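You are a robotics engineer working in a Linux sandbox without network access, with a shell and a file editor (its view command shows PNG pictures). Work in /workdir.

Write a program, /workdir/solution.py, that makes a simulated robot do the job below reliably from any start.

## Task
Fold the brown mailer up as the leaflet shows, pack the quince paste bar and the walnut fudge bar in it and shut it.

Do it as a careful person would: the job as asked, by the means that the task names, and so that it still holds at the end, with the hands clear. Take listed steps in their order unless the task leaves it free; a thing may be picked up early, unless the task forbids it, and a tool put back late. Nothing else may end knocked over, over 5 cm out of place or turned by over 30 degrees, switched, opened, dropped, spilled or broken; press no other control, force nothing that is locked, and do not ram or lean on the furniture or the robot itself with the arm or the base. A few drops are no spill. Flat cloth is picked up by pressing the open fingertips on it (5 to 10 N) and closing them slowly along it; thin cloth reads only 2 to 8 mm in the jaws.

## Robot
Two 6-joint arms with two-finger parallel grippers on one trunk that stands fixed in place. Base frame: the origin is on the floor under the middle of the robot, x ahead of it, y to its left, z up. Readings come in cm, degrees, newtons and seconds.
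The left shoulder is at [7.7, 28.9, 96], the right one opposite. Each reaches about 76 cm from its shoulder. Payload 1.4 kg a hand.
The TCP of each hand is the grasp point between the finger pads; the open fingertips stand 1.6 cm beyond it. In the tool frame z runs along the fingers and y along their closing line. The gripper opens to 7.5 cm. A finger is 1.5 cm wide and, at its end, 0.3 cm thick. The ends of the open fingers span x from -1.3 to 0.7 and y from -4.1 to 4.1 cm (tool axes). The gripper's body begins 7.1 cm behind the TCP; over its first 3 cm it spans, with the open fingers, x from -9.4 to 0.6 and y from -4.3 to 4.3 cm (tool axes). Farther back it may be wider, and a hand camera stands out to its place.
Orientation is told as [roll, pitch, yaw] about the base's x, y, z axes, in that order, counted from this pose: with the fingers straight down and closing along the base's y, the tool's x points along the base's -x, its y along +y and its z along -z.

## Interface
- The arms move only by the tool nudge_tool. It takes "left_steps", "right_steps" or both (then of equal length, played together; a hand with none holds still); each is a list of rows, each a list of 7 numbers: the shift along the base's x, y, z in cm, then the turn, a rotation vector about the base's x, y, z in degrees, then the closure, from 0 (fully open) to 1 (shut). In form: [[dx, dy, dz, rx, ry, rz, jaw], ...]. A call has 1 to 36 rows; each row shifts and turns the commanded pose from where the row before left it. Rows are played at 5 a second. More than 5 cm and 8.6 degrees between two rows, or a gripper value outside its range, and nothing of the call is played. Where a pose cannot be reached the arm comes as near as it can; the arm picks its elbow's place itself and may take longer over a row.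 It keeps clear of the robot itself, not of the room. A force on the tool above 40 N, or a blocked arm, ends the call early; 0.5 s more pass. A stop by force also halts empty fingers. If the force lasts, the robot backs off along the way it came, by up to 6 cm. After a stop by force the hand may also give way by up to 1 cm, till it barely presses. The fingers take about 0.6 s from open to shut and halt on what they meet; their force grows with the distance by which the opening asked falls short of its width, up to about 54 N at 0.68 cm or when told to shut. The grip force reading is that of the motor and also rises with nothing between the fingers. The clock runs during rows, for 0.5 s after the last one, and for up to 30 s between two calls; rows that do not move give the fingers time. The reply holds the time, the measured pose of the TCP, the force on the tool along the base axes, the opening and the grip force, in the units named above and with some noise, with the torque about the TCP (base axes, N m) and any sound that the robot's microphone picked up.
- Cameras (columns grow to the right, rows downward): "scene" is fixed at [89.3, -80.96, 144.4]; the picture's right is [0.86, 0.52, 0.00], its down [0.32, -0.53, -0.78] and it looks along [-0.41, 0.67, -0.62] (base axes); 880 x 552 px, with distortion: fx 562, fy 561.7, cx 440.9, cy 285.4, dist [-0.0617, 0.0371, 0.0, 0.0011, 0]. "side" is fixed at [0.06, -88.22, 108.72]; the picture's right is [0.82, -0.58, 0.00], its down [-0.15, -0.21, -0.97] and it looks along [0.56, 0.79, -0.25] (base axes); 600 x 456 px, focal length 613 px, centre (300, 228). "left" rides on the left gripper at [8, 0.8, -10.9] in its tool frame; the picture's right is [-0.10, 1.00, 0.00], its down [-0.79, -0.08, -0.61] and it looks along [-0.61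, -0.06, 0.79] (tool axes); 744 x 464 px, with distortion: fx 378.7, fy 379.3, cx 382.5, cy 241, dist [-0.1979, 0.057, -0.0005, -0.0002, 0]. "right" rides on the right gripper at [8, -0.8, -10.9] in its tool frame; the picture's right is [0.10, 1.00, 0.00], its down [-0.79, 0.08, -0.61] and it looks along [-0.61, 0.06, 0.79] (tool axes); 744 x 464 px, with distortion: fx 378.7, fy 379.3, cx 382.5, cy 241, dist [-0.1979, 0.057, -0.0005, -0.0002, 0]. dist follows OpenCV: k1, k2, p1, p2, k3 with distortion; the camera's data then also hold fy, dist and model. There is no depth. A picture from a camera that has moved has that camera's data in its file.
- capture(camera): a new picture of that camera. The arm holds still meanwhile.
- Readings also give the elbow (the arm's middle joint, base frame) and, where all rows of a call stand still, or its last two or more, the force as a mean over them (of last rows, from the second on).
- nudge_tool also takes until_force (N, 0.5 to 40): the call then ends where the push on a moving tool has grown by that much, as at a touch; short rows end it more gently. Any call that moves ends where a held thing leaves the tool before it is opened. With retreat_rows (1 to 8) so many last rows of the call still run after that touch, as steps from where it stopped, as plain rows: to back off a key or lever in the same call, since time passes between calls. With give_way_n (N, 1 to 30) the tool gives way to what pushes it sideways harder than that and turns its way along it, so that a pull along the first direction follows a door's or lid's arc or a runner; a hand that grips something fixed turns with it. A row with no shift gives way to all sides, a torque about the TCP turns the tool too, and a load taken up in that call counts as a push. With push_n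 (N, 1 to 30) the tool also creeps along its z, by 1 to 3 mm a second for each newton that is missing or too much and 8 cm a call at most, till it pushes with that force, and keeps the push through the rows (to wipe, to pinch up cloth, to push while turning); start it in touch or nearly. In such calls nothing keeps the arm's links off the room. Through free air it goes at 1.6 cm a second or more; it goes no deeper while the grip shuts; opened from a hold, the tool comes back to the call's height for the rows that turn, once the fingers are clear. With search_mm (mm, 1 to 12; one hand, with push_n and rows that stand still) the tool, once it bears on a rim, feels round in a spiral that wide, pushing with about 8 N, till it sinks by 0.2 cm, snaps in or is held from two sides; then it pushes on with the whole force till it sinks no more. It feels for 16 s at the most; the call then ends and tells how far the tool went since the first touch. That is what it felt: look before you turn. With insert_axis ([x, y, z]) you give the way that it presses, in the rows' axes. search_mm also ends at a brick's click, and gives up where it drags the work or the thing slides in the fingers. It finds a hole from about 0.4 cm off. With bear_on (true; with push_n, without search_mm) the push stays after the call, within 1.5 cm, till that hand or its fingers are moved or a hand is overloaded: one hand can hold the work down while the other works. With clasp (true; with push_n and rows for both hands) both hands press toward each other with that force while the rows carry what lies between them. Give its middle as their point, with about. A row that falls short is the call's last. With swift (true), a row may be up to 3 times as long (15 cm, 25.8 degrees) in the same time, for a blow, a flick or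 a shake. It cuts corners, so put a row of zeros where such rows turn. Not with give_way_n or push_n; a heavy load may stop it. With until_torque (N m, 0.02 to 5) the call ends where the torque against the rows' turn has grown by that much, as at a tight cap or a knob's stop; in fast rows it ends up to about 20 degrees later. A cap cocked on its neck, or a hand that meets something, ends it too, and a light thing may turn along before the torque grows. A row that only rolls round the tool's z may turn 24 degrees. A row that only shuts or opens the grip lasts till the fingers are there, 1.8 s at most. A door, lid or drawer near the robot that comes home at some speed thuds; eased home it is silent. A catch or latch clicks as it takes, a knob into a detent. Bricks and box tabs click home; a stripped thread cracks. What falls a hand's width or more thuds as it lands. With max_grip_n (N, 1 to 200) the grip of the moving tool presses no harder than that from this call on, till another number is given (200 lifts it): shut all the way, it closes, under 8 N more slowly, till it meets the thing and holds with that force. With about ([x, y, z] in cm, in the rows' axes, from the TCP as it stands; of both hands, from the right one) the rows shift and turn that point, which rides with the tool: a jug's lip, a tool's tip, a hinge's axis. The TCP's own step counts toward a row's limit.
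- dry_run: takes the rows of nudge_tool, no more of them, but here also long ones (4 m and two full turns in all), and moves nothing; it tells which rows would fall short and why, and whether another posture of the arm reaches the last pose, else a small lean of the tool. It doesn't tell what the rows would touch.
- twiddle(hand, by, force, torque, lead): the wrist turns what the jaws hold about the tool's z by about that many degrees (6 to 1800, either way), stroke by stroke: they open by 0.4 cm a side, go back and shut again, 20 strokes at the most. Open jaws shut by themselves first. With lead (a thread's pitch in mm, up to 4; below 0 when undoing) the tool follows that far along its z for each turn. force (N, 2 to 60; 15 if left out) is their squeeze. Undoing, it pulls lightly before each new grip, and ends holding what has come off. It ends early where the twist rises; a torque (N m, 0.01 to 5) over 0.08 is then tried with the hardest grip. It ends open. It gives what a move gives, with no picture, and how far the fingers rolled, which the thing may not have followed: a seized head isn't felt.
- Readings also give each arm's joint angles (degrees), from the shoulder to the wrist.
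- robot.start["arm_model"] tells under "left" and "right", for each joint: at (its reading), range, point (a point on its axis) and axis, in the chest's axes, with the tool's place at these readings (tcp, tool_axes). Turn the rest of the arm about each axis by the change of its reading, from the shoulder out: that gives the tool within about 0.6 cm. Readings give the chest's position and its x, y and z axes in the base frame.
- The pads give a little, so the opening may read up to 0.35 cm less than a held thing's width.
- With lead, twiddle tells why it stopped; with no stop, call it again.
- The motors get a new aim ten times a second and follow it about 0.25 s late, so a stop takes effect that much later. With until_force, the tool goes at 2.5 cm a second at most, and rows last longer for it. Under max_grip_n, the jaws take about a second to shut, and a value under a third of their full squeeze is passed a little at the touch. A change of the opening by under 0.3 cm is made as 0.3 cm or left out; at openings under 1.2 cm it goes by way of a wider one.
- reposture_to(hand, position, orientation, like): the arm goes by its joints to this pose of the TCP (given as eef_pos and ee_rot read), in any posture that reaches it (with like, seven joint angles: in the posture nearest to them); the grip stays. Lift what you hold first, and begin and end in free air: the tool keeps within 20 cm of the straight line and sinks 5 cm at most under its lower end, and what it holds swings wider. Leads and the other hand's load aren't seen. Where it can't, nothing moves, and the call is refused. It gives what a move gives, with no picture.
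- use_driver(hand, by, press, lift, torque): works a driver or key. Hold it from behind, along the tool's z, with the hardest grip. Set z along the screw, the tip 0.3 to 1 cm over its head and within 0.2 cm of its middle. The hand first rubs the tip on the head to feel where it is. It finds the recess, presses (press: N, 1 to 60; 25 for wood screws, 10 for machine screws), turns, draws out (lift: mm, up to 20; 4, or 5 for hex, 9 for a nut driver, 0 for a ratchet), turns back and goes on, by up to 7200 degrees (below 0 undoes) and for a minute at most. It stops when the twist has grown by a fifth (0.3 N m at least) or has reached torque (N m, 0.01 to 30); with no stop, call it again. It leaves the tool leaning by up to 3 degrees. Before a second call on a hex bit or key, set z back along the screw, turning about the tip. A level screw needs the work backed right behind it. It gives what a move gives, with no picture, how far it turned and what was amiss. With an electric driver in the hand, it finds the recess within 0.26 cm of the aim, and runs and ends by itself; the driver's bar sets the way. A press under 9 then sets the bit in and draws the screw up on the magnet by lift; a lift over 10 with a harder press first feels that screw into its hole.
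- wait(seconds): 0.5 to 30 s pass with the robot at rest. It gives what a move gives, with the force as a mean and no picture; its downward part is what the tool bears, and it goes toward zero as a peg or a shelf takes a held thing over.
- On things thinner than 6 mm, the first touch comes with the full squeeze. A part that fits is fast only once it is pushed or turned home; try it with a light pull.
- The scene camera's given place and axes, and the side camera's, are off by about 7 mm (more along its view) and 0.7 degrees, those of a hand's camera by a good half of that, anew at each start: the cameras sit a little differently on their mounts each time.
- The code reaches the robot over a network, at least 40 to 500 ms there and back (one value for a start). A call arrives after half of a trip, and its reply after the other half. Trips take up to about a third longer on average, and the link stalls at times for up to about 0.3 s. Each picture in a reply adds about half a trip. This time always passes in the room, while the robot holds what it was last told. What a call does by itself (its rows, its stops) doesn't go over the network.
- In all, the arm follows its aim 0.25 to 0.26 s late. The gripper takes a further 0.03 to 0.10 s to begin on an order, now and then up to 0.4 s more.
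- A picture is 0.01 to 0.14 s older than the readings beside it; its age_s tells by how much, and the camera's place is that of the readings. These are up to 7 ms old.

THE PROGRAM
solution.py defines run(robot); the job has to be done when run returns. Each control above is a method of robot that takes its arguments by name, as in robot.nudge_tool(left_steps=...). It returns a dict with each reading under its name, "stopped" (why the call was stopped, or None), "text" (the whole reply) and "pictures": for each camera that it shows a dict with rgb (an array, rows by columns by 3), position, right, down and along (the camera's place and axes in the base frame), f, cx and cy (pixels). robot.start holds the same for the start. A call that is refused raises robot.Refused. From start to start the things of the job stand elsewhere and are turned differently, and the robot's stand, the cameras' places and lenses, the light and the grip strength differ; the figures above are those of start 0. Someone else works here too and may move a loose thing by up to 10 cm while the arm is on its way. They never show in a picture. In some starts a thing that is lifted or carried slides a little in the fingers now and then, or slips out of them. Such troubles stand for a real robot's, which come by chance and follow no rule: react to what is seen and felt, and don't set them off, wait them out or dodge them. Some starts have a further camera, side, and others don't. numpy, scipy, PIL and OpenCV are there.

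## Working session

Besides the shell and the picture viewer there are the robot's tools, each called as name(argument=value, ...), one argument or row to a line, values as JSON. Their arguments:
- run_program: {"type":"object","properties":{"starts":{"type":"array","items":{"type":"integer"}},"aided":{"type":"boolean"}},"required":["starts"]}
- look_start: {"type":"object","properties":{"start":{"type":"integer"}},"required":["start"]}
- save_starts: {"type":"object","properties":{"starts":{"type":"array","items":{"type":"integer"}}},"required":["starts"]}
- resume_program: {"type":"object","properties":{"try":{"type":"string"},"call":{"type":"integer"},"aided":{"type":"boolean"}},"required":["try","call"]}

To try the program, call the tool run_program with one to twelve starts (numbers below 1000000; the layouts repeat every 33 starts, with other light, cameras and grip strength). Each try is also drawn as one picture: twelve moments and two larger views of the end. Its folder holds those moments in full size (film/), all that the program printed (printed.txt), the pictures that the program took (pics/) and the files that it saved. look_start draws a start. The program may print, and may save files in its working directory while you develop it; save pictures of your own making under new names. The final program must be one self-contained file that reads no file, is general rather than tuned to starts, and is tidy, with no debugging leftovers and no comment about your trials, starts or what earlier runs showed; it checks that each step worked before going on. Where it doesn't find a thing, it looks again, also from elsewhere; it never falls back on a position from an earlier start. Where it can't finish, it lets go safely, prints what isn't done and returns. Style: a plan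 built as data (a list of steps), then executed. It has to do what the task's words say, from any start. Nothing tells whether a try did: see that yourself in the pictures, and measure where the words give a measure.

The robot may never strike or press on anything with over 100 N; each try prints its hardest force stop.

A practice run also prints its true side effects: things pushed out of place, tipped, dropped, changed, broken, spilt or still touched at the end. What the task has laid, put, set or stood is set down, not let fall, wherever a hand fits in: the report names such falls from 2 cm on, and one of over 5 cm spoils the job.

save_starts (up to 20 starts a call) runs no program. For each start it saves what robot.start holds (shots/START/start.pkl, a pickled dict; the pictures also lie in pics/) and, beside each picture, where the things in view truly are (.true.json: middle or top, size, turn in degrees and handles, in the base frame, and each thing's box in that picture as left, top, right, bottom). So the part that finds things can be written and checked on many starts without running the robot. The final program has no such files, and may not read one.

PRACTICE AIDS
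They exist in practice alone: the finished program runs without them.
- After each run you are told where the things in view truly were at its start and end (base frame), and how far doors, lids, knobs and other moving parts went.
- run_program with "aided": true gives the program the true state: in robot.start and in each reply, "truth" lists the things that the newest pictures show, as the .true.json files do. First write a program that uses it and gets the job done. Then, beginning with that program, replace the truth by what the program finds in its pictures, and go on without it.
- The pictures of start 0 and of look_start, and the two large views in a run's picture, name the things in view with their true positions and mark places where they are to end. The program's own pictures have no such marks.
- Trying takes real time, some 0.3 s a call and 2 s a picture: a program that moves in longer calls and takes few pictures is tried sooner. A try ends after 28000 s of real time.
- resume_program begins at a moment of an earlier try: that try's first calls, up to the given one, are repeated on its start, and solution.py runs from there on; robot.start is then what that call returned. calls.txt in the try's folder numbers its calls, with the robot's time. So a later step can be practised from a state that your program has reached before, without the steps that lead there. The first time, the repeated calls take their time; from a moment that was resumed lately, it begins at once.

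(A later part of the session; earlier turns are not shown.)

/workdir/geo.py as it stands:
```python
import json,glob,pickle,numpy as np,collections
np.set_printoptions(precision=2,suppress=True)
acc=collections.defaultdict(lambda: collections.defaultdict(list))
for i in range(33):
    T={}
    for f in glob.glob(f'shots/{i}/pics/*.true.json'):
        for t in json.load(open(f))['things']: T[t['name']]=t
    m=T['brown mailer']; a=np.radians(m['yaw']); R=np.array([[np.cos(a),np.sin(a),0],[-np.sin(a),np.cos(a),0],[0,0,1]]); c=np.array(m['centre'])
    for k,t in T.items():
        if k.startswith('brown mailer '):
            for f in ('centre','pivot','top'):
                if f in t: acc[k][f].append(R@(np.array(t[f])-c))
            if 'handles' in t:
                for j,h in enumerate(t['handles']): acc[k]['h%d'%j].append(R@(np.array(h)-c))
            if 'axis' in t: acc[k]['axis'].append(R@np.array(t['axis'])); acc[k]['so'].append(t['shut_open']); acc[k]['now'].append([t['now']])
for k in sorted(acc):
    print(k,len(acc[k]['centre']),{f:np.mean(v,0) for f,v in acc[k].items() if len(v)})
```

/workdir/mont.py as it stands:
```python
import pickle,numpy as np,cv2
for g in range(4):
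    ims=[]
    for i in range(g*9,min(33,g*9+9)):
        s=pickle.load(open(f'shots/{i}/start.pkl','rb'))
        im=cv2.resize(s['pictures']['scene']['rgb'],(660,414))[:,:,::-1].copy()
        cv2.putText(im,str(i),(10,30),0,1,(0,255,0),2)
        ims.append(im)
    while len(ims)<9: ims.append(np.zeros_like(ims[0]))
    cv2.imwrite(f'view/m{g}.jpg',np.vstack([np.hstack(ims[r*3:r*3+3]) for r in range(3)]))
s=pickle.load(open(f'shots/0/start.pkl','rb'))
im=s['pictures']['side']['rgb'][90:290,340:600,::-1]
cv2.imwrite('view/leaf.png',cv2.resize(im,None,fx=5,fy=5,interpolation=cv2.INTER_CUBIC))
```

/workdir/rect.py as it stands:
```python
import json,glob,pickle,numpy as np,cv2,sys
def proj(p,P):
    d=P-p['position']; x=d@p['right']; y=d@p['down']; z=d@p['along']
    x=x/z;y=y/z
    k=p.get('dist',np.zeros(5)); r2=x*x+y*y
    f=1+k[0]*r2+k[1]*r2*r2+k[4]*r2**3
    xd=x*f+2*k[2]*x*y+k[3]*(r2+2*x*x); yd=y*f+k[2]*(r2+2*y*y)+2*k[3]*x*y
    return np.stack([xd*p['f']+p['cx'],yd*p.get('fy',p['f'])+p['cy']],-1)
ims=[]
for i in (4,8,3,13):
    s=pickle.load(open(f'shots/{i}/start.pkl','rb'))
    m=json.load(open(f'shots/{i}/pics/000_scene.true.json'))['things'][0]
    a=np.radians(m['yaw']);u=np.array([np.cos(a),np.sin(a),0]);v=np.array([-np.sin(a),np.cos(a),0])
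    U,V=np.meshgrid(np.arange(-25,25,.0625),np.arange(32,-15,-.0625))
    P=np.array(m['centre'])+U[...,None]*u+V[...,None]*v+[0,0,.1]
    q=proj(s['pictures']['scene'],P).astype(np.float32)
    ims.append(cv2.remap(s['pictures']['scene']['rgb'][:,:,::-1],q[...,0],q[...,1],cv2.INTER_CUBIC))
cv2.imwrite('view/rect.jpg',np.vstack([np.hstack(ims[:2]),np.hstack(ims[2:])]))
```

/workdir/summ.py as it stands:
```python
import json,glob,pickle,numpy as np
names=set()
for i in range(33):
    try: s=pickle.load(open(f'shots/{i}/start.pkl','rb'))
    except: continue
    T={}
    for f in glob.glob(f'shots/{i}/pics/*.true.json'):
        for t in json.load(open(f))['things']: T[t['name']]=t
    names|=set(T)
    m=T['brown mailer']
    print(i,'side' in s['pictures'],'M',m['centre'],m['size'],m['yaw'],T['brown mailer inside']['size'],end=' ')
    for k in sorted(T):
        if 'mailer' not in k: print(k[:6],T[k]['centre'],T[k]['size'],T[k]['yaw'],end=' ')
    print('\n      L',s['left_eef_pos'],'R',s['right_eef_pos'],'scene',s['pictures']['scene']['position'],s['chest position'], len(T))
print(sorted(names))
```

View /workdir/view/rect.jpg

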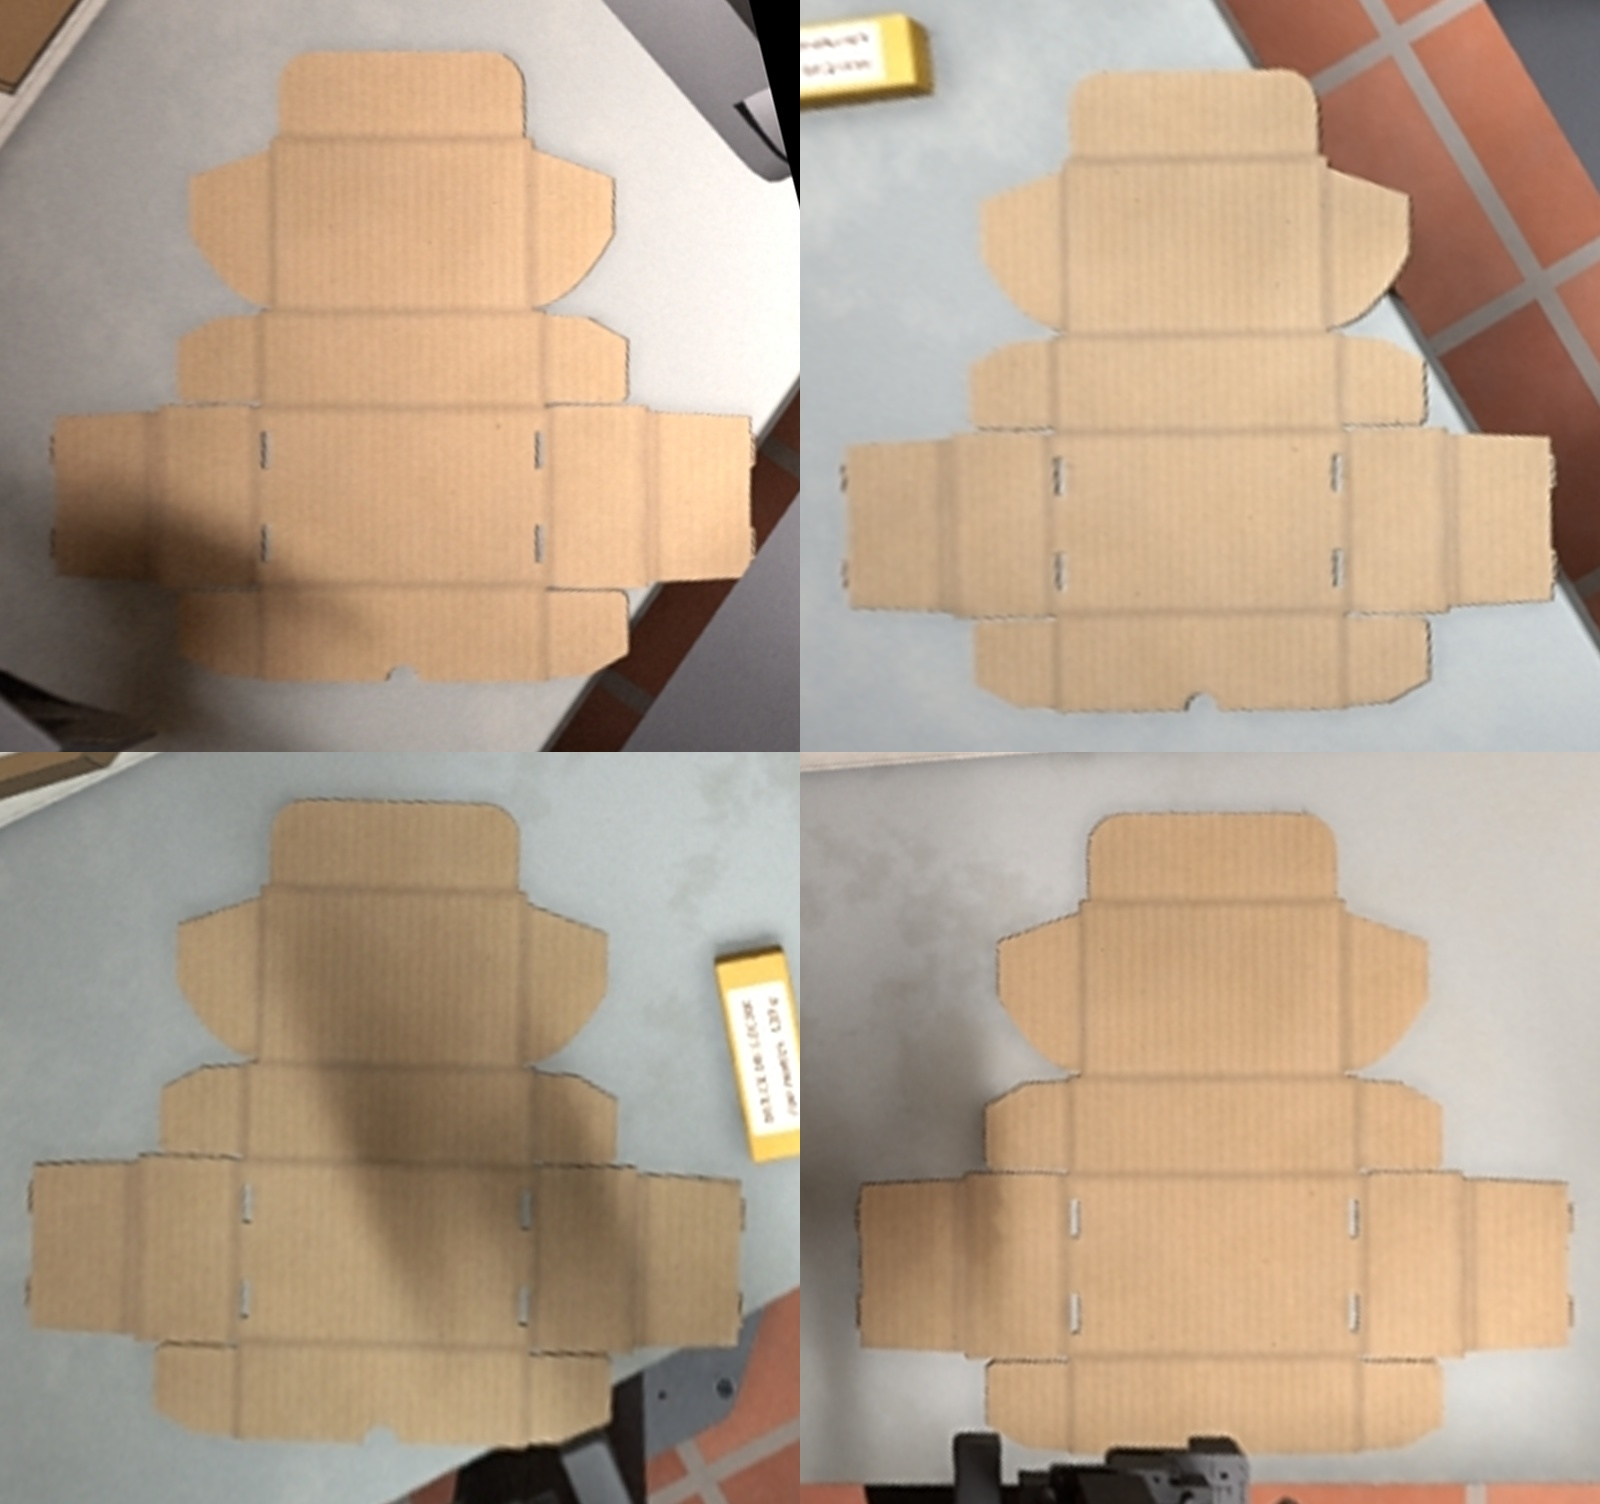

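```bash
cd /workdir; pip list 2>/dev/null | head -30; cat > solution.py <<'E'
import numpy as np, time
def run(robot):
    s=robot.start
    print([k for k in s], [m for m in dir(robot) if not m.startswith('_')])
    t=time.time()
    r=robot.nudge_tool(left_steps=[[0,2,1,0,0,0,0]]*5)
    print(time.time()-t, r['text'], list(r), list(r['pictures']))
    print(r.get('truth'))
    t=time.time()
    r=robot.nudge_tool(left_steps=[[0,0,0,0,0,0,0]]*3)
    print(time.time()-t, r['text'], list(r['pictures']))
    r=robot.nudge_tool(left_steps=[[0,0,0,0,0,0,0]]*3)
    print(r['text'])
    r=robot.nudge_tool(left_steps=[[0,-2,-1,0,0,0,1]]*5, right_steps=[[1,2,0,0,0,0,0.5]]*5)
    print(r['text'])
    t=time.time()
    r=robot.capture(camera='left')
    print(time.time()-t, r['text'], list(r), list(r['pictures']))
    r=robot.wait(seconds=0.5)
    print(r['text'], list(r))
    r=robot.dry_run(left_steps=[[30,-10,-15,0,0,0,1]])
    print(r['text'], list(r))
    r=robot.dry_run(left_steps=[[10,-10,-15,0,0,0,1]])
    print(r['text'], list(r))
E
```

```text
(no output)
```

run_program(
  starts=[0],
  aided=true,
)

```text
start 0: the program ran to its end; ended at 7 s after 8 calls; force stops 0; side effects: none; picture: runs/003_start0/film.png
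truly, at the start (base frame, cm): brown mailer middle [47.2, -0.8, 74.1], turned -54.0 degrees; quince paste bar middle [48.4, 34.0, 74.9], turned -13.0 degrees; brown mailer inside top [47.5, -0.6, 74.3], turned -54.0 degrees; walnut fudge bar middle [59.0, -49.2, 74.8], turned -31.0 degrees; brown mailer left inner wall middle [36.0, 14.6, 74.1], turned to 0.0 degrees (shut 90.0, open 0.0); brown mailer left wall top middle [37.9, 11.9, 74.1], turned to 0.0 degrees (shut 90.0, open 0.0); brown mailer left front ear middle [33.5, 3.4, 74.1], turned to -0.0 degrees (shut 90.0, open 0.0); brown mailer left outer wall middle [39.9, 9.2, 74.1], turned to -0.0 degrees (shut 90.0, open 0.0); brown mailer left back ear middle [47.4, 13.5, 74.1], turned to 0.0 degrees (shut 90.0, open 0.0); brown mailer front wall middle [40.2, -5.9, 74.1], turned to 0.0 degrees (shut 90.0, open 0.0); brown mailer back wall middle [54.3, 4.3, 74.1], turned to -0.0 degrees (shut 90.0, open 0.0); brown mailer left lid wing middle [55.1, 17.8, 74.1], turned to 0.0 degrees (shut 90.0, open 0.0); brown mailer lid middle [61.2, 9.3, 74.1], turned to -0.0 degrees (shut 90.0, open 0.0); brown mailer right front ear middle [47.0, -15.2, 74.1], turned to -0.0 degrees (shut 90.0, open 0.0); brown mailer right outer wall middle [54.5, -10.9, 74.1], turned to -0.0 degrees (shut 90.0, open 0.0); brown mailer right back ear middle [60.9, -5.1, 74.1], turned to 0.0 degrees (shut 90.0, open 0.0)
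truly, at the end (base frame, cm): brown mailer middle [47.2, -0.8, 74.1], turned -54.0 degrees; quince paste bar middle [48.4, 34.0, 74.9], turned -13.0 degrees; brown mailer inside top [47.5, -0.6, 74.3], turned -54.0 degrees; walnut fudge bar middle [59.0, -49.2, 74.8], turned -31.0 degrees; brown mailer left inner wall middle [36.0, 14.6, 74.1], turned to 0.0 degrees (shut 90.0, open 0.0); brown mailer left wall top middle [37.9, 11.9, 74.1], turned to 0.0 degrees (shut 90.0, open 0.0); brown mailer left front ear middle [33.5, 3.4, 74.1], turned to -0.0 degrees (shut 90.0, open 0.0); brown mailer left outer wall middle [39.9, 9.2, 74.1], turned to -0.0 degrees (shut 90.0, open 0.0); brown mailer left back ear middle [47.4, 13.5, 74.1], turned to 0.0 degrees (shut 90.0, open 0.0); brown mailer front wall middle [40.2, -5.9, 74.1], turned to 0.0 degrees (shut 90.0, open 0.0); brown mailer back wall middle [54.3, 4.3, 74.1], turned to -0.0 degrees (shut 90.0, open 0.0); brown mailer left lid wing middle [55.1, 17.8, 74.1], turned to 0.0 degrees (shut 90.0, open 0.0); brown mailer lid middle [61.2, 9.3, 74.1], turned to -0.0 degrees (shut 90.0, open 0.0); brown mailer right front ear middle [47.0, -15.2, 74.1], turned to -0.0 degrees (shut 90.0, open 0.0); brown mailer right outer wall middle [54.5, -10.9, 74.1], turned to -0.0 degrees (shut 90.0, open 0.0); brown mailer right back ear middle [60.9, -5.1, 74.1], turned to 0.0 degrees (shut 90.0, open 0.0)
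truly, parts that move: brown mailer left inner wall turns from 90 (shut) to 0 (open) degrees: 0 at the start, 0 to 0 on the way, 0 at the end; brown mailer left wall top turns from 90 (shut) to 0 (open) degrees: 0 at the start, 0 to 0 on the way, 0 at the end; brown mailer left front ear turns from 90 (shut) to 0 (open) degrees: -0 at the start, -0 to -0 on the way, -0 at the end; brown mailer left outer wall turns from 90 (shut) to 0 (open) degrees: -0 at the start, -0 to -0 on the way, -0 at the end; brown mailer left back ear turns from 90 (shut) to 0 (open) degrees: 0 at the start, 0 to 0 on the way, 0 at the end; brown mailer front wall turns from 90 (shut) to 0 (open) degrees: 0 at the start, 0 to 0 on the way, 0 at the end; brown mailer back wall turns from 90 (shut) to 0 (open) degrees: -0 at the start, -0 to -0 on the way, -0 at the end; brown mailer left lid wing turns from 90 (shut) to 0 (open) degrees: 0 at the start, 0 to 0 on the way, 0 at the end
2.28]
left joints allow a turn about the tool's z of: [140.0, -100.0]
chest position: [0.02, 0.01, 96.02]
chest axes: [[1.0, 0.0, 0.0], [0.0, 1.0, 0.0], [0.0, 0.0, 1.0]]
time: 5.7
left_eef_pos: [31.54, 11.05, 95.44]
left_ee_rot: [0.5, 0.0, -0.3]
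left_ft_force: [-1.0, 1.1, -0.9]
left_ft_torque: [0.02, 0.04, -0.02]
left_width: 0.0
left_grasp_force: 39.0
left_joint angles: [32.6, 18.4, 0.0, 88.9, 72.9, 90.4, 32.2]
left_elbow: [14.7, 24.4, 120.99]
right_eef_pos: [29.69, -37.44, 101.57]
right_ee_rot: [-0.3, 0.0, -0.2]
right_ft_force: [-1.3, -0.4, 0.1]
right_ft_torque: [0.06, 0.0, 0.04]
right_width: 3.81
right_grasp_force: 0.1
right_joint angles: [-14.7, 4.4, 0.0, 91.9, 83.6, 90.3, -14.5]
right_elbow: [9.9, -31.01, 122.31]
left joints allow a turn about the tool's z of: [160.0, -80.0]
right joints allow a turn about the tool's z of: [140.0, -110.0]
chest position: [0.02, 0.01, 96.02]
chest axes: [[1.0, 0.0, 0.0], [0.0, 1.0, 0.0], [0.0, 0.0, 1.0]]
0.9689271450042725 taken ['stopped', 'text', 'taken', 'truth', 'pictures'] ['left']
time: 7.0
left_eef_pos: [31.55, 11.05, 95.44]
left_ee_rot: [0.5, 0.0, -0.3]
left_ft_force: [-1.6, 0.7, -0.5]
left_mean force: [-1.31, 1.46, -0.71]
left_ft_torque: [0.03, 0.04, -0.08]
left_width: 0.0
left_grasp_force: 38.5
left_joint angles: [32.6, 18.4, 0.0, 88.9, 72.9, 90.4, 32.2]
left_elbow: [14.7, 24.4, 120.99]
right_eef_pos: [29.7, -37.44, 101.57]
right_ee_rot: [-0.3, 0.0, -0.2]
right_ft_force: [-1.1, 0.5, -0.4]
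right_mean force: [-1.08, -0.19, -0.51]
right_ft_torque: [0.01, 0.02, 0.03]
right_width: 3.81
right_grasp_force: 0.0
right_joint angles: [-14.7, 4.4, 0.0, 91.9, 83.6, 90.3, -14.5]
right_elbow: [9.9, -31.01, 122.31]
chest position: [0.02, 0.01, 96.02]
chest axes: [[1.0, 0.0, 0.0], [0.0, 1.0, 0.0], [0.0, 0.0, 1.0]] ['stopped', 'text', 'time', 'left_eef_pos', 'left_ee_rot', 'left_ft_force', 'left_mean force', 'left_ft_torque', 'left_width', 'left_grasp_force', 'left_joint angles', 'left_elbow', 'right_eef_pos', 'right_ee_rot', 'right_ft_force', 'right_mean force', 'right_ft_torque', 'right_width', 'right_grasp_force', 'right_joint angles', 'right_elbow', 'chest position', 'chest axes', 'truth', 'pictures']
left hand would fall short: row 1 (row 1: joint 4 at its end (1 is at the shoulder); short by 17.6 cm and 0.0 degrees; no clear posture reaches the last pose from here) ['stopped', 'text', 'left hand would fall short', 'truth', 'pictures']
every row is in reach ['stopped', 'text', 'every row is in reach', 'truth', 'pictures']
```

```bash
cd /workdir; ls -R runs/003_start0 | head -40; cut -c1-600 runs/003_start0/printed.txt | head -80; cat runs/003_start0/calls.txt; python3 -c "
import importlib.metadata as m
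print([d.name+' '+d.version for d in m.distributions()])"; which gcc g++ cc
```

```text
runs/003_start0:
calls.txt
film
film.png
pics
printed.txt
solution.py

runs/003_start0/film:
00_0s.png
01_0s.png
02_0s.png
03_6s.png
04_6s.png
05_6s.png
06_6s.png
07_6s.png
08_6s.png
09_7s.png
10_7s.png
11_7s.png

runs/003_start0/pics:
000_left.json
000_left.png
000_right.json
000_right.png
000_scene.json
000_scene.png
000_side.json
000_side.png
006_left.json
006_left.png
['stopped', 'text', 'time', 'left_eef_pos', 'left_ee_rot', 'left_ft_force', 'left_ft_torque', 'left_width', 'left_grasp_force', 'left_joint angles', 'left_elbow', 'right_eef_pos', 'right_ee_rot', 'right_ft_force', 'right_ft_torque', 'right_width', 'right_grasp_force', 'right_joint angles', 'right_elbow', 'chest position', 'chest axes', 'truth', 'pictures', 'arm_model'] ['Refused', 'start']
0.990070104598999 time: 1.6
left_eef_pos: [31.56, 20.71, 99.77]
left_ee_rot: [0.7, 0.3, 0.1]
left_ft_force: [-0.8, 0.0, -2.0]
left_ft_torque: [0.04, -0.03, 0.02]
left_width: 7.49
left_grasp_force: 0.0
left_joint angles: [17.5, 9.6, 0.0, 90.2, 80.7, 90.6, 17.6]
left_elbow: [12.1, 28.11, 122.0]
right_eef_pos: [24.89, -47.38, 101.51]
right_ee_rot: [-0.6, 0.1, -0.4]
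right_ft_force: [0.0, 0.1, -0.4]
right_ft_torque: [-0.02, 0.02, 0.02]
right_width: 7.49
right_grasp_force: 0.0
right_joint angles: [-36.5, 4.2, 0.0, 92.3, 83.2, 90.6, -36.1]
right_elbow: [9.2, -32.3, 122.28]
left joints allow a turn about the tool's z of: [140.0, -100.0]
chest position: [0.02, 0.01, 96.02]
chest axes: [[1.0, 0.0, 0.0], [0.0, 1.0, 0.0], [0.0, 0.0, 1.0]] ['stopped', 'text', 'time', 'left_eef_pos', 'left_ee_rot', 'left_ft_force', 'left_ft_torque', 'left_width', 'left_grasp_force', 'left_joint angles', 'left_elbow', 'right_eef_pos', 'right_ee_rot', 'right_ft_force', 'right_ft_torque', 'right_width', 'right_grasp_force', 'right_joint angles', 'right_elbow', "left joints allow a turn about the tool's z of", 'chest position', 'chest axes', 'truth', 'pictures'] []
[{'name': 'brown mailer', 'centre': [47.2, -0.8, 74.1], 'size': [18.6, 11.3, 0.3], 'yaw': -54.0, 'tilt': 0, 'foot_top_z': [74.0, 74.3]}, {'name': 'quince paste bar', 'centre': [48.4, 34.0, 74.9], 'size': [13.0, 4.6, 1.9], 'yaw': -13.0, 'tilt': 0, 'foot_top_z': [74.0, 75.9]}, {'name': 'brown mailer inside', 'top': [47.5, -0.6, 74.3], 'size': [14.2, 8.6], 'yaw': -54.0}, {'name': 'walnut fudge bar', 'centre': [59.0, -49.2, 74.8], 'size': [12.5, 4.4, 1.7], 'yaw': -31.0, 'tilt': 0, 'foot_top_z': [74.0, 75.7]}, {'name': 'brown mailer left inner wall', 'centre': [36.0, 14.6, 74.1], 'handles': [[34.7,
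0.7545027732849121 time: 2.9
left_eef_pos: [31.56, 20.72, 99.77]
left_ee_rot: [0.7, 0.2, 0.1]
left_ft_force: [-0.2, -0.8, -0.4]
left_mean force: [-0.03, -0.1, -0.88]
left_ft_torque: [0.02, 0.01, 0.06]
left_width: 7.49
left_grasp_force: 0.0
left_joint angles: [17.5, 9.6, 0.0, 90.2, 80.7, 90.6, 17.6]
left_elbow: [12.1, 28.11, 122.0]
right_eef_pos: [24.88, -47.39, 101.51]
right_ee_rot: [-0.6, 0.1, -0.4]
right_ft_force: [-0.1, 0.3, 0.8]
right_mean force: [0.09, -0.1, 0.16]
right_ft_torque: [0.01, 0.02, 0.02]
right_width: 7.49
right_grasp_force: 0.1
right_joint angles: [-36.5, 4.2, 0.0, 92.3, 83.2, 90.6, -36.1]
right_elbow: [9.2, -32.3, 122.28]
left joints allow a turn about the tool's z of: [140.0, -100.0]
chest position: [0.02, 0.01, 96.02]
chest axes: [[1.0, 0.0, 0.0], [0.0, 1.0, 0.0], [0.0, 0.0, 1.0]] []
time: 4.1
left_eef_pos: [31.57, 20.72, 99.78]
left_ee_rot: [0.7, 0.2, 0.1]
left_ft_force: [-0.5, -0.2, -0.4]
left_mean force: [-0.04, -0.3, -0.81]
left_ft_torque: [0.0, -0.02, 0.02]
left_width: 7.49
left_grasp_force: 0.1
left_joint angles: [17.5, 9.6, 0.0, 90.2, 80.7, 90.6, 17.6]
left_elbow: [12.1, 28.11, 122.0]
right_eef_pos: [24.88, -47.39, 101.51]
right_ee_rot: [-0.6, 0.1, -0.4]
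right_ft_force: [-0.2, -0.1, -0.4]
right_mean force: [0.15, -0.28, -0.15]
right_ft_torque: [0.01, -0.02, 0.0]
right_width: 7.49
right_grasp_force: 0.0
right_joint angles: [-36.5, 4.2, 0.0, 92.3, 83.2, 90.6, -36.1]
right_elbow: [9.2, -32.3, 122.28]
left joints allow a turn about the tool's z of: [140.0, -100.0]
chest position: [0.02, 0.01, 96.02]
chest axes: [[1.0, 0.0, 0.0], [0.0, 1.0, 0.0], [0.0, 0.0, 1.0]]
time: 5.7
left_eef_pos: [31.54, 11.05, 95.44]
left_ee_rot: [0.5, 0.0, -0.3]
left_ft_force: [-1.0, 1.1, -0.9]
left_ft_torque: [0.02, 0.04, -0.02]
left_width: 0.0
left_grasp_force: 39.0
left_joint angles: [32.6, 18.4, 0.0, 88.9, 72.9, 90.4, 32.2]
left_elbow: [14.7, 24.4, 120.99]
right_eef_pos: [29.69, -37.44, 101.57]
right_ee_rot: [-0.3, 0.0, -0.2]
right_ft_force: [-1.3, -0.4, 0.1]
right_ft_torque: [0.06, 0.0, 0.04]
right_width: 3.81
1 1.6 s nudge_tool
2 2.9 s nudge_tool
3 4.1 s nudge_tool
4 5.7 s nudge_tool
5 5.8 s capture
6 7.0 s wait
7 7.1 s dry_run
8 7.2 s dry_run
['opencv-python-headless 4.12.0.88', 'PyOpenGL 3.1.10', 'scipy 1.16.1', 'pillow 12.3.0', 'fsspec 2024.12.0', 'numpy 2.3.5', 'absl-py 2.2.2', 'glfw 2.10.0', 'mujoco 3.10.0', 'etils 1.12.0', 'typing_extensions 4.15.0', 'importlib_resources 6.4.4', 'zipp 3.21.0']which: no gcc in (/usr/local/sbin:/usr/local/bin:/usr/sbin:/usr/bin:/sbin:/bin)
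which: no g++ in (/usr/local/sbin:/usr/local/bin:/usr/sbin:/usr/bin:/sbin:/bin)
which: no cc in (/usr/local/sbin:/usr/local/bin:/usr/sbin:/usr/bin:/sbin:/bin)
```

View /workdir/runs/003_start0/film.png

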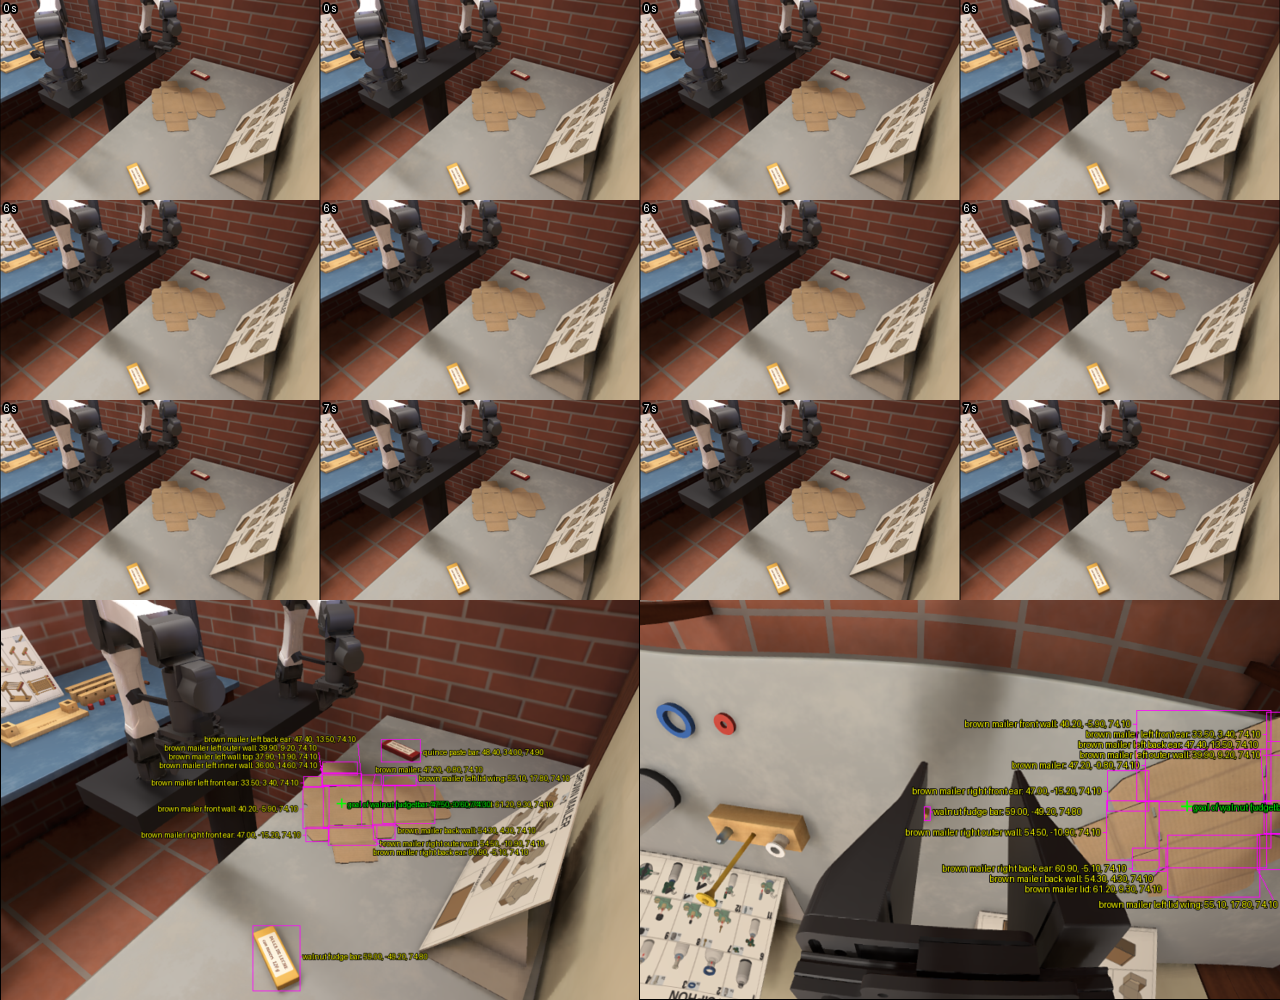

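```bash
cd /workdir; cat > rect2.py <<'E'
import json,glob,pickle,numpy as np,cv2,sys
exec(open('rect.py').read().split('ims=[]')[0])
ims=[]
for i in range(33):
    s=pickle.load(open(f'shots/{i}/start.pkl','rb'))
    Y,X=np.meshgrid(np.arange(70,-70,-1/2.8),np.arange(100,5,-1/2.8))
    P=np.stack([X,Y,X*0+74],-1)
    q=proj(s['pictures']['scene'],P).astype(np.float32)
    im=cv2.remap(s['pictures']['scene']['rgb'][:,:,::-1],q[...,0],q[...,1],cv2.INTER_LINEAR)
    for x in range(10,100,10): cv2.line(im,(0,int((100-x)*2.8)),(12,int((100-x)*2.8)),(0,255,0)); cv2.putText(im,str(x),(14,int((100-x)*2.8)+3),0,.3,(0,255,0))
    cv2.line(im,(196,0),(196,266),(0,255,0))
    for y in (30,-30): cv2.circle(im,(int((70-y)*2.8),int(94*2.8)),4,(0,255,255),-1)
    cv2.putText(im,str(i),(350,20),0,.7,(0,255,0),2)
    ims.append(im)
while len(ims)<35: ims.append(ims[0]*0)
cv2.imwrite('view/rect.jpg',np.vstack([np.hstack(ims[r*5:r*5+5]) for r in range(7)]))
E
python3 rect2.py
```

```text
(no output)
```

View /workdir/view/rect.jpg

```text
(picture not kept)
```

```bash
mkdir -p /workdir/dev && cd /workdir && mv summ.py geo.py rect.py rect2.py mont.py dev/
cat > dev/lib0.py <<'E'
import numpy as np, pickle, time
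from scipy.spatial.transform import Rotation as Rot, Slerp
np.set_printoptions(precision=2, suppress=True, linewidth=200)
R0=np.diag([-1.,1.,-1.])
def rpy(a): return Rot.from_euler('xyz',a,degrees=True).as_matrix()@R0
def to_rpy(R): return Rot.from_matrix(R@R0).as_euler('xyz',degrees=True)
def rv(v): return Rot.from_rotvec(np.radians(v)).as_matrix()
def unit(v): v=np.asarray(v,float); return v/np.linalg.norm(v)
def frame(z,x):
    z=unit(z); x=np.asarray(x,float); x=unit(x-z*(x@z)); return np.stack([x,np.cross(z,x),z],1)
TIP=np.array([-0.3,0,1.6])
SHORT={'brown mailer ':'','left ':'L','right ':'R','front ':'f','back ':'b','inner wall':'in','outer wall':'out','wall top':'top','lid wing':'wing','tuck flap':'tuck'}
class Rig:
    def __init__(s,robot):
        s.robot=robot; s.r=robot.start; s.n=0
        s.p={h:np.array(s.r[h+'_eef_pos']) for h in('left','right')}
        s.R={h:rpy(s.r[h+'_ee_rot']) for h in('left','right')}
        s.j={h:round(1-s.r[h+'_width']/7.5,2) for h in('left','right')}
        s.T={}; s.upd(s.r); s.log=[]
    def upd(s,r):
        if 'left_eef_pos' in r: s.r=r
        s.seen=[]
        for t in r.get('truth') or []: s.T[t['name']]=t; s.seen.append(t['name'])
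    def pos(s,h): return np.array(s.r[h+'_eef_pos'])
    def rot(s,h): return rpy(s.r[h+'_ee_rot'])
    def tip(s,h): return s.pos(h)+s.rot(h)@TIP
    def M(s):
        m=s.T['brown mailer']; return np.array([m['centre'][0],m['centre'][1],74.]),rv([0,0,m['yaw']])
    def ang(s):
        o=[]
        for k in s.seen:
            t=s.T[k]
            if 'now' in t and abs(t['now'])>=1:
                for a,b in SHORT.items(): k=k.replace(a,b)
                o.append('%s=%.0f'%(k,t['now']))
        m=s.T['brown mailer']
        return 'M%s y%.0f t%.0f '%(m['centre'],m['yaw'],m['tilt'])+' '.join(o)
    def state(s,h):
        return '%s p%s e%s er%s F%s w%.2f'%(h[0],s.pos(h),s.pos(h)-s.p[h],np.degrees(Rot.from_matrix(s.rot(h)@s.R[h].T).as_rotvec()).round(1),np.array(s.r[h+'_ft_force']),s.r[h+'_width'])
    def path(s,step=2.,turn=6.,hold=0,**kw):
        """left/right = list of (pos,R,jaw) way points of the TCP"""
        ways={h:kw.pop(h) for h in('left','right') if h in kw}
        n=len(next(iter(ways.values()))); rows={h:[] for h in ways}
        for i in range(n):
            seg={}; k=1
            for h,w in ways.items():
                p,R,j=w[i]
                p=s.p[h] if p is None else np.asarray(p,float); R=s.R[h] if R is None else R; j=s.j[h] if j is None else j
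                d=p-s.p[h]; a=np.degrees(Rot.from_matrix(R@s.R[h].T).as_rotvec())
                k=max(k,int(np.ceil(np.linalg.norm(d)/step-1e-6)),int(np.ceil(np.linalg.norm(a)/turn-1e-6)))
                seg[h]=(d,a,s.j[h],j); s.p[h],s.R[h],s.j[h]=p,R,j
            for h,(d,a,j0,j1) in seg.items():
                rows[h]+=[[*map(float,d/k),*map(float,a/k),float(np.clip(j0+(j1-j0)*(q+1)/k,0,1))] for q in range(k)]
        for h in ways: rows[h]+=[[0,0,0,0,0,0,s.j[h]]]*hold
        N=len(next(iter(rows.values())))
        for i in range(0,N,36):
            r=s.robot.nudge_tool(**{h+'_steps':rows[h][i:i+36] for h in ways},**kw); s.n+=1
            s.upd(r)
            extra=[k for k,v in r.items() if not k.startswith(('left_','right_','chest','left joints','right joints')) and k not in('stopped','text','time','truth','pictures')]
            if extra: print('  EXTRA',{k:r[k] for k in extra})
            if r['stopped']:
                print('  STOP',r['stopped'])
                for h in ways: s.p[h],s.R[h]=s.pos(h),s.rot(h)
                return r
        return r
    def go(s,h,p=None,R=None,j=None,**kw): return s.path(**{h:[(p,R,j)]},**kw)
    def gotip(s,h,t,R=None,j=None,**kw):
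        R=s.R[h] if R is None else R
        return s.go(h,np.asarray(t)-R@TIP,R,j,**kw)
    def cap(s,*cams):
        for c in cams:
            r=s.robot.capture(camera=c); s.n+=1; s.upd(r)
        return r['pictures'][c]
E
cat > dev/mk.sh <<'E'
#!/bin/bash
cd /workdir; cat "$@" > solution.py; python3 -m py_compile solution.py
E
chmod +x dev/mk.sh
cat > dev/e1.py <<'E'
def run(robot):
    g=Rig(robot)
    # accumulation test
    g.path(left=[([30,12,100],rpy([0,0,0]),0)],right=[([30,-25,100],rpy([0,0,0]),0)])
    print(g.state('left'))
    for i in range(6):
        g.go('left',g.p['left']+[0,0,-0.15]); print(g.state('left'))
    # look at right gripper with left camera
    Rl=frame([0,-1,-0.0],[0,0,-1])
    Rl=rv([-35,0,0])@rpy([0,0,-90])
    g.path(left=[([32,6,104],Rl,0)],right=[([32,-12,90],rpy([0,0,0]),0)])
    print(g.state('left'),g.state('right')); g.cap('left','side')
    g.go('right',None,rpy([0,0,45]),0); g.cap('left')
    g.go('right',None,rpy([0,0,90]),0); g.cap('left','side')
    g.go('right',None,rpy([0,0,90]),1); g.cap('left')
    g.go('right',None,rpy([0,0,-70]),1); g.cap('left')
    print(g.state('left'),g.state('right'))
    g.path(left=[([30,25,100],rpy([0,0,0]),0)],right=[([45,-15,92],rv([0,-25,0])@rpy([0,0,0]),0)])
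    g.cap('right')
E
dev/mk.sh dev/lib0.py dev/e1.py
```

```text
(no output)
```

run_program(
  starts=[16],
  aided=true,
)

```text
start 16: the program ran to its end; ended at 33 s after 21 calls; force stops 0; side effects: none; picture: runs/004_start16/film.png
truly, at the start (base frame, cm): brown mailer middle [36.1, 1.1, 74.1], turned -87.0 degrees; quince paste bar middle [44.4, 39.8, 74.9], turned -162.0 degrees; brown mailer inside top [36.5, 1.2, 74.3], turned -87.0 degrees; walnut fudge bar middle [49.6, -37.0, 74.8], turned 20.0 degrees; brown mailer left outer wall middle [35.4, 13.5, 74.1], turned to -0.0 degrees (shut 90.0, open 0.0); brown mailer left front ear middle [26.9, 12.1, 74.1], turned to -0.0 degrees (shut 90.0, open 0.0); brown mailer left wall top middle [35.2, 16.9, 74.1], turned to 0.0 degrees (shut 90.0, open 0.0); brown mailer left inner wall middle [35.0, 20.2, 74.1], turned to 0.0 degrees (shut 90.0, open 0.0); brown mailer right front ear middle [28.2, -10.9, 74.1], turned to -0.0 degrees (shut 90.0, open 0.0); brown mailer right wall top middle [37.1, -14.6, 74.1], turned to 0.0 degrees (shut 90.0, open 0.0); brown mailer front wall middle [27.4, 0.6, 74.1], turned to 0.0 degrees (shut 90.0, open 0.0); brown mailer right outer wall middle [36.8, -11.2, 74.1], turned to -0.0 degrees (shut 90.0, open 0.0); brown mailer right inner wall middle [37.3, -17.9, 74.1], turned to 0.0 degrees (shut 90.0, open 0.0); brown mailer left back ear middle [44.0, 13.1, 74.1], turned to 0.0 degrees (shut 90.0, open 0.0); brown mailer back wall middle [44.8, 1.7, 74.1], turned to -0.0 degrees (shut 90.0, open 0.0); brown mailer right back ear middle [45.3, -9.8, 74.1], turned to 0.0 degrees (shut 90.0, open 0.0)
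truly, at the end (base frame, cm): brown mailer middle [36.1, 1.1, 74.1], turned -87.0 degrees; quince paste bar middle [44.4, 39.8, 74.9], turned -162.0 degrees; walnut fudge bar middle [49.6, -37.0, 74.8], turned 20.0 degrees; brown mailer right back ear middle [45.3, -9.8, 74.1], turned to 0.0 degrees (shut 90.0, open 0.0); brown mailer right wall top middle [37.1, -14.6, 74.1], turned to 0.0 degrees (shut 90.0, open 0.0); brown mailer right inner wall middle [37.3, -17.9, 74.1], turned to 0.0 degrees (shut 90.0, open 0.0); brown mailer right outer wall middle [36.8, -11.2, 74.1], turned to -0.0 degrees (shut 90.0, open 0.0); brown mailer right lid wing middle [54.0, -8.3, 74.1], turned to 0.0 degrees (shut 90.0, open 0.0); brown mailer right front ear middle [28.2, -10.9, 74.1], turned to -0.0 degrees (shut 90.0, open 0.0); brown mailer back wall middle [44.8, 1.7, 74.1], turned to -0.0 degrees (shut 90.0, open 0.0); brown mailer lid middle [53.3, 2.2, 74.1], turned to -0.0 degrees (shut 90.0, open 0.0); brown mailer left inner wall middle [35.0, 20.2, 74.1], turned to 0.0 degrees (shut 90.0, open 0.0); brown mailer left wall top middle [35.2, 16.9, 74.1], turned to 0.0 degrees (shut 90.0, open 0.0); brown mailer left outer wall middle [35.4, 13.5, 74.1], turned to -0.0 degrees (shut 90.0, open 0.0); brown mailer front wall middle [27.4, 0.6, 74.1], turned to 0.0 degrees (shut 90.0, open 0.0); brown mailer left front ear middle [26.9, 12.1, 74.1], turned to -0.0 degrees (shut 90.0, open 0.0)
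truly, parts that move: brown mailer left outer wall turns from 90 (shut) to 0 (open) degrees: -0 at the start, -0 to -0 on the way, -0 at the end; brown mailer left front ear turns from 90 (shut) to 0 (open) degrees: -0 at the start, -0 to -0 on the way, -0 at the end; brown mailer left wall top turns from 90 (shut) to 0 (open) degrees: 0 at the start, 0 to 0 on the way, 0 at the end; brown mailer left inner wall turns from 90 (shut) to 0 (open) degrees: 0 at the start, 0 to 0 on the way, 0 at the end; brown mailer right front ear turns from 90 (shut) to 0 (open) degrees: -0 at the start, -0 to -0 on the way, -0 at the end; brown mailer right wall top turns from 90 (shut) to 0 (open) degrees: 0 at the start, 0 to 0 on the way, 0 at the end; brown mailer front wall turns from 90 (shut) to 0 (open) degrees: 0 at the start, 0 to 0 on the way, 0 at the end; brown mailer right outer wall turns from 90 (shut) to 0 (open) degrees: -0 at the start, -0 to -0 on the way, -0 at the end
l p[30.01 12.13 99.55] e[ 0.01  0.13 -0.45] er[ 0.6  0.5 -0.1] F[ 0.6  0.3 -0.6] w7.50
l p[30.04 12.14 99.54] e[ 0.04  0.14 -0.31] er[ 0.6  0.5 -0. ] F[ 1.2  0.1 -0.5] w7.50
l p[30.08 12.1  99.53] e[ 0.08  0.1  -0.17] er[ 0.5  0.4 -0. ] F[-0.5 -0.4  0.7] w7.50
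l p[30.08 12.1  99.54] e[ 0.08  0.1  -0.01] er[ 0.5  0.4 -0. ] F[ 1.6 -0.8  0.6] w7.50
l p[30.09 12.08 99.31] e[ 0.09  0.08 -0.09] er[ 0.5  0.4 -0. ] F[ 1.5 -0.3  0.1] w7.50
l p[30.15 12.12 99.24] e[ 0.15  0.12 -0.01] er[0.5 0.3 0.1] F[ 0.5 -1.3  0.6] w7.50
l p[30.14 12.11 99.05] e[ 0.14  0.11 -0.05] er[ 0.5  0.3 -0. ] F[ 1.  -1.   0.7] w7.50
l p[ 31.86   5.92 103.86] e[-0.14 -0.08 -0.14] er[0.5 0.2 0.3] F[-1.   0.2 -0.6] w7.50 r p[ 31.69 -12.18  90.19] e[-0.31 -0.18  0.19] er[0.  0.3 0. ] F[-2.5 -1.9 -0.7] w7.50
l p[ 31.92   5.94 103.97] e[-0.08 -0.06 -0.03] er[0.4 0.1 0.4] F[-0.2 -0.2 -0.6] w7.50 r p[ 31.91 -11.89  89.97] e[-0.09  0.11 -0.03] er[-0.2  0.5  0.3] F[ 0.2  0.2 -0.5] w0.00
```

```bash
cd /workdir; cat > dev/show.py <<'E'
#!/usr/bin/env python3
"""show.py RUN [glob] [cols] [scale] [first last] -> view/s.jpg"""
import sys,glob,cv2,numpy as np,os
run=glob.glob(f'/workdir/runs/{int(sys.argv[1]):03d}_*')[0]
pats=(sys.argv[2] if len(sys.argv)>2 else '*').split(',')
cols=int(sys.argv[3]) if len(sys.argv)>3 else 3
W=int(sys.argv[4]) if len(sys.argv)>4 else 600
fs=sorted({f for p in pats for f in glob.glob(f'{run}/pics/{p}.png')+glob.glob(f'{run}/{p}.png')+glob.glob(f'{run}/{p}.jpg') if 'film.png' not in f})
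if len(sys.argv)>6:
    fs=[f for f in fs if int(sys.argv[5])<=int(os.path.basename(f).split('_')[0])<=int(sys.argv[6])]
else: fs=[f for f in fs if not os.path.basename(f).startswith('000')]
H=int(W*.627); ims=[]
for f in fs:
    im=cv2.imread(f); k=min(W/im.shape[1],H/im.shape[0]); im=cv2.resize(im,None,fx=k,fy=k,interpolation=cv2.INTER_AREA)[:H,:W]
    c=np.zeros((H,W,3),np.uint8); c[:im.shape[0],:im.shape[1]]=im
    cv2.putText(c,os.path.basename(f)[:-4],(5,18),0,.55,(0,255,0),2); ims.append(c)
while len(ims)%cols: ims.append(ims[0]*0)
cv2.imwrite('/workdir/view/s.jpg',np.vstack([np.hstack(ims[i:i+cols]) for i in range(0,len(ims),cols)]),[1,88]); print(len(fs))
E
chmod +x dev/show.py; dev/show.py 4 '*' 3 660
```

```text
8
```

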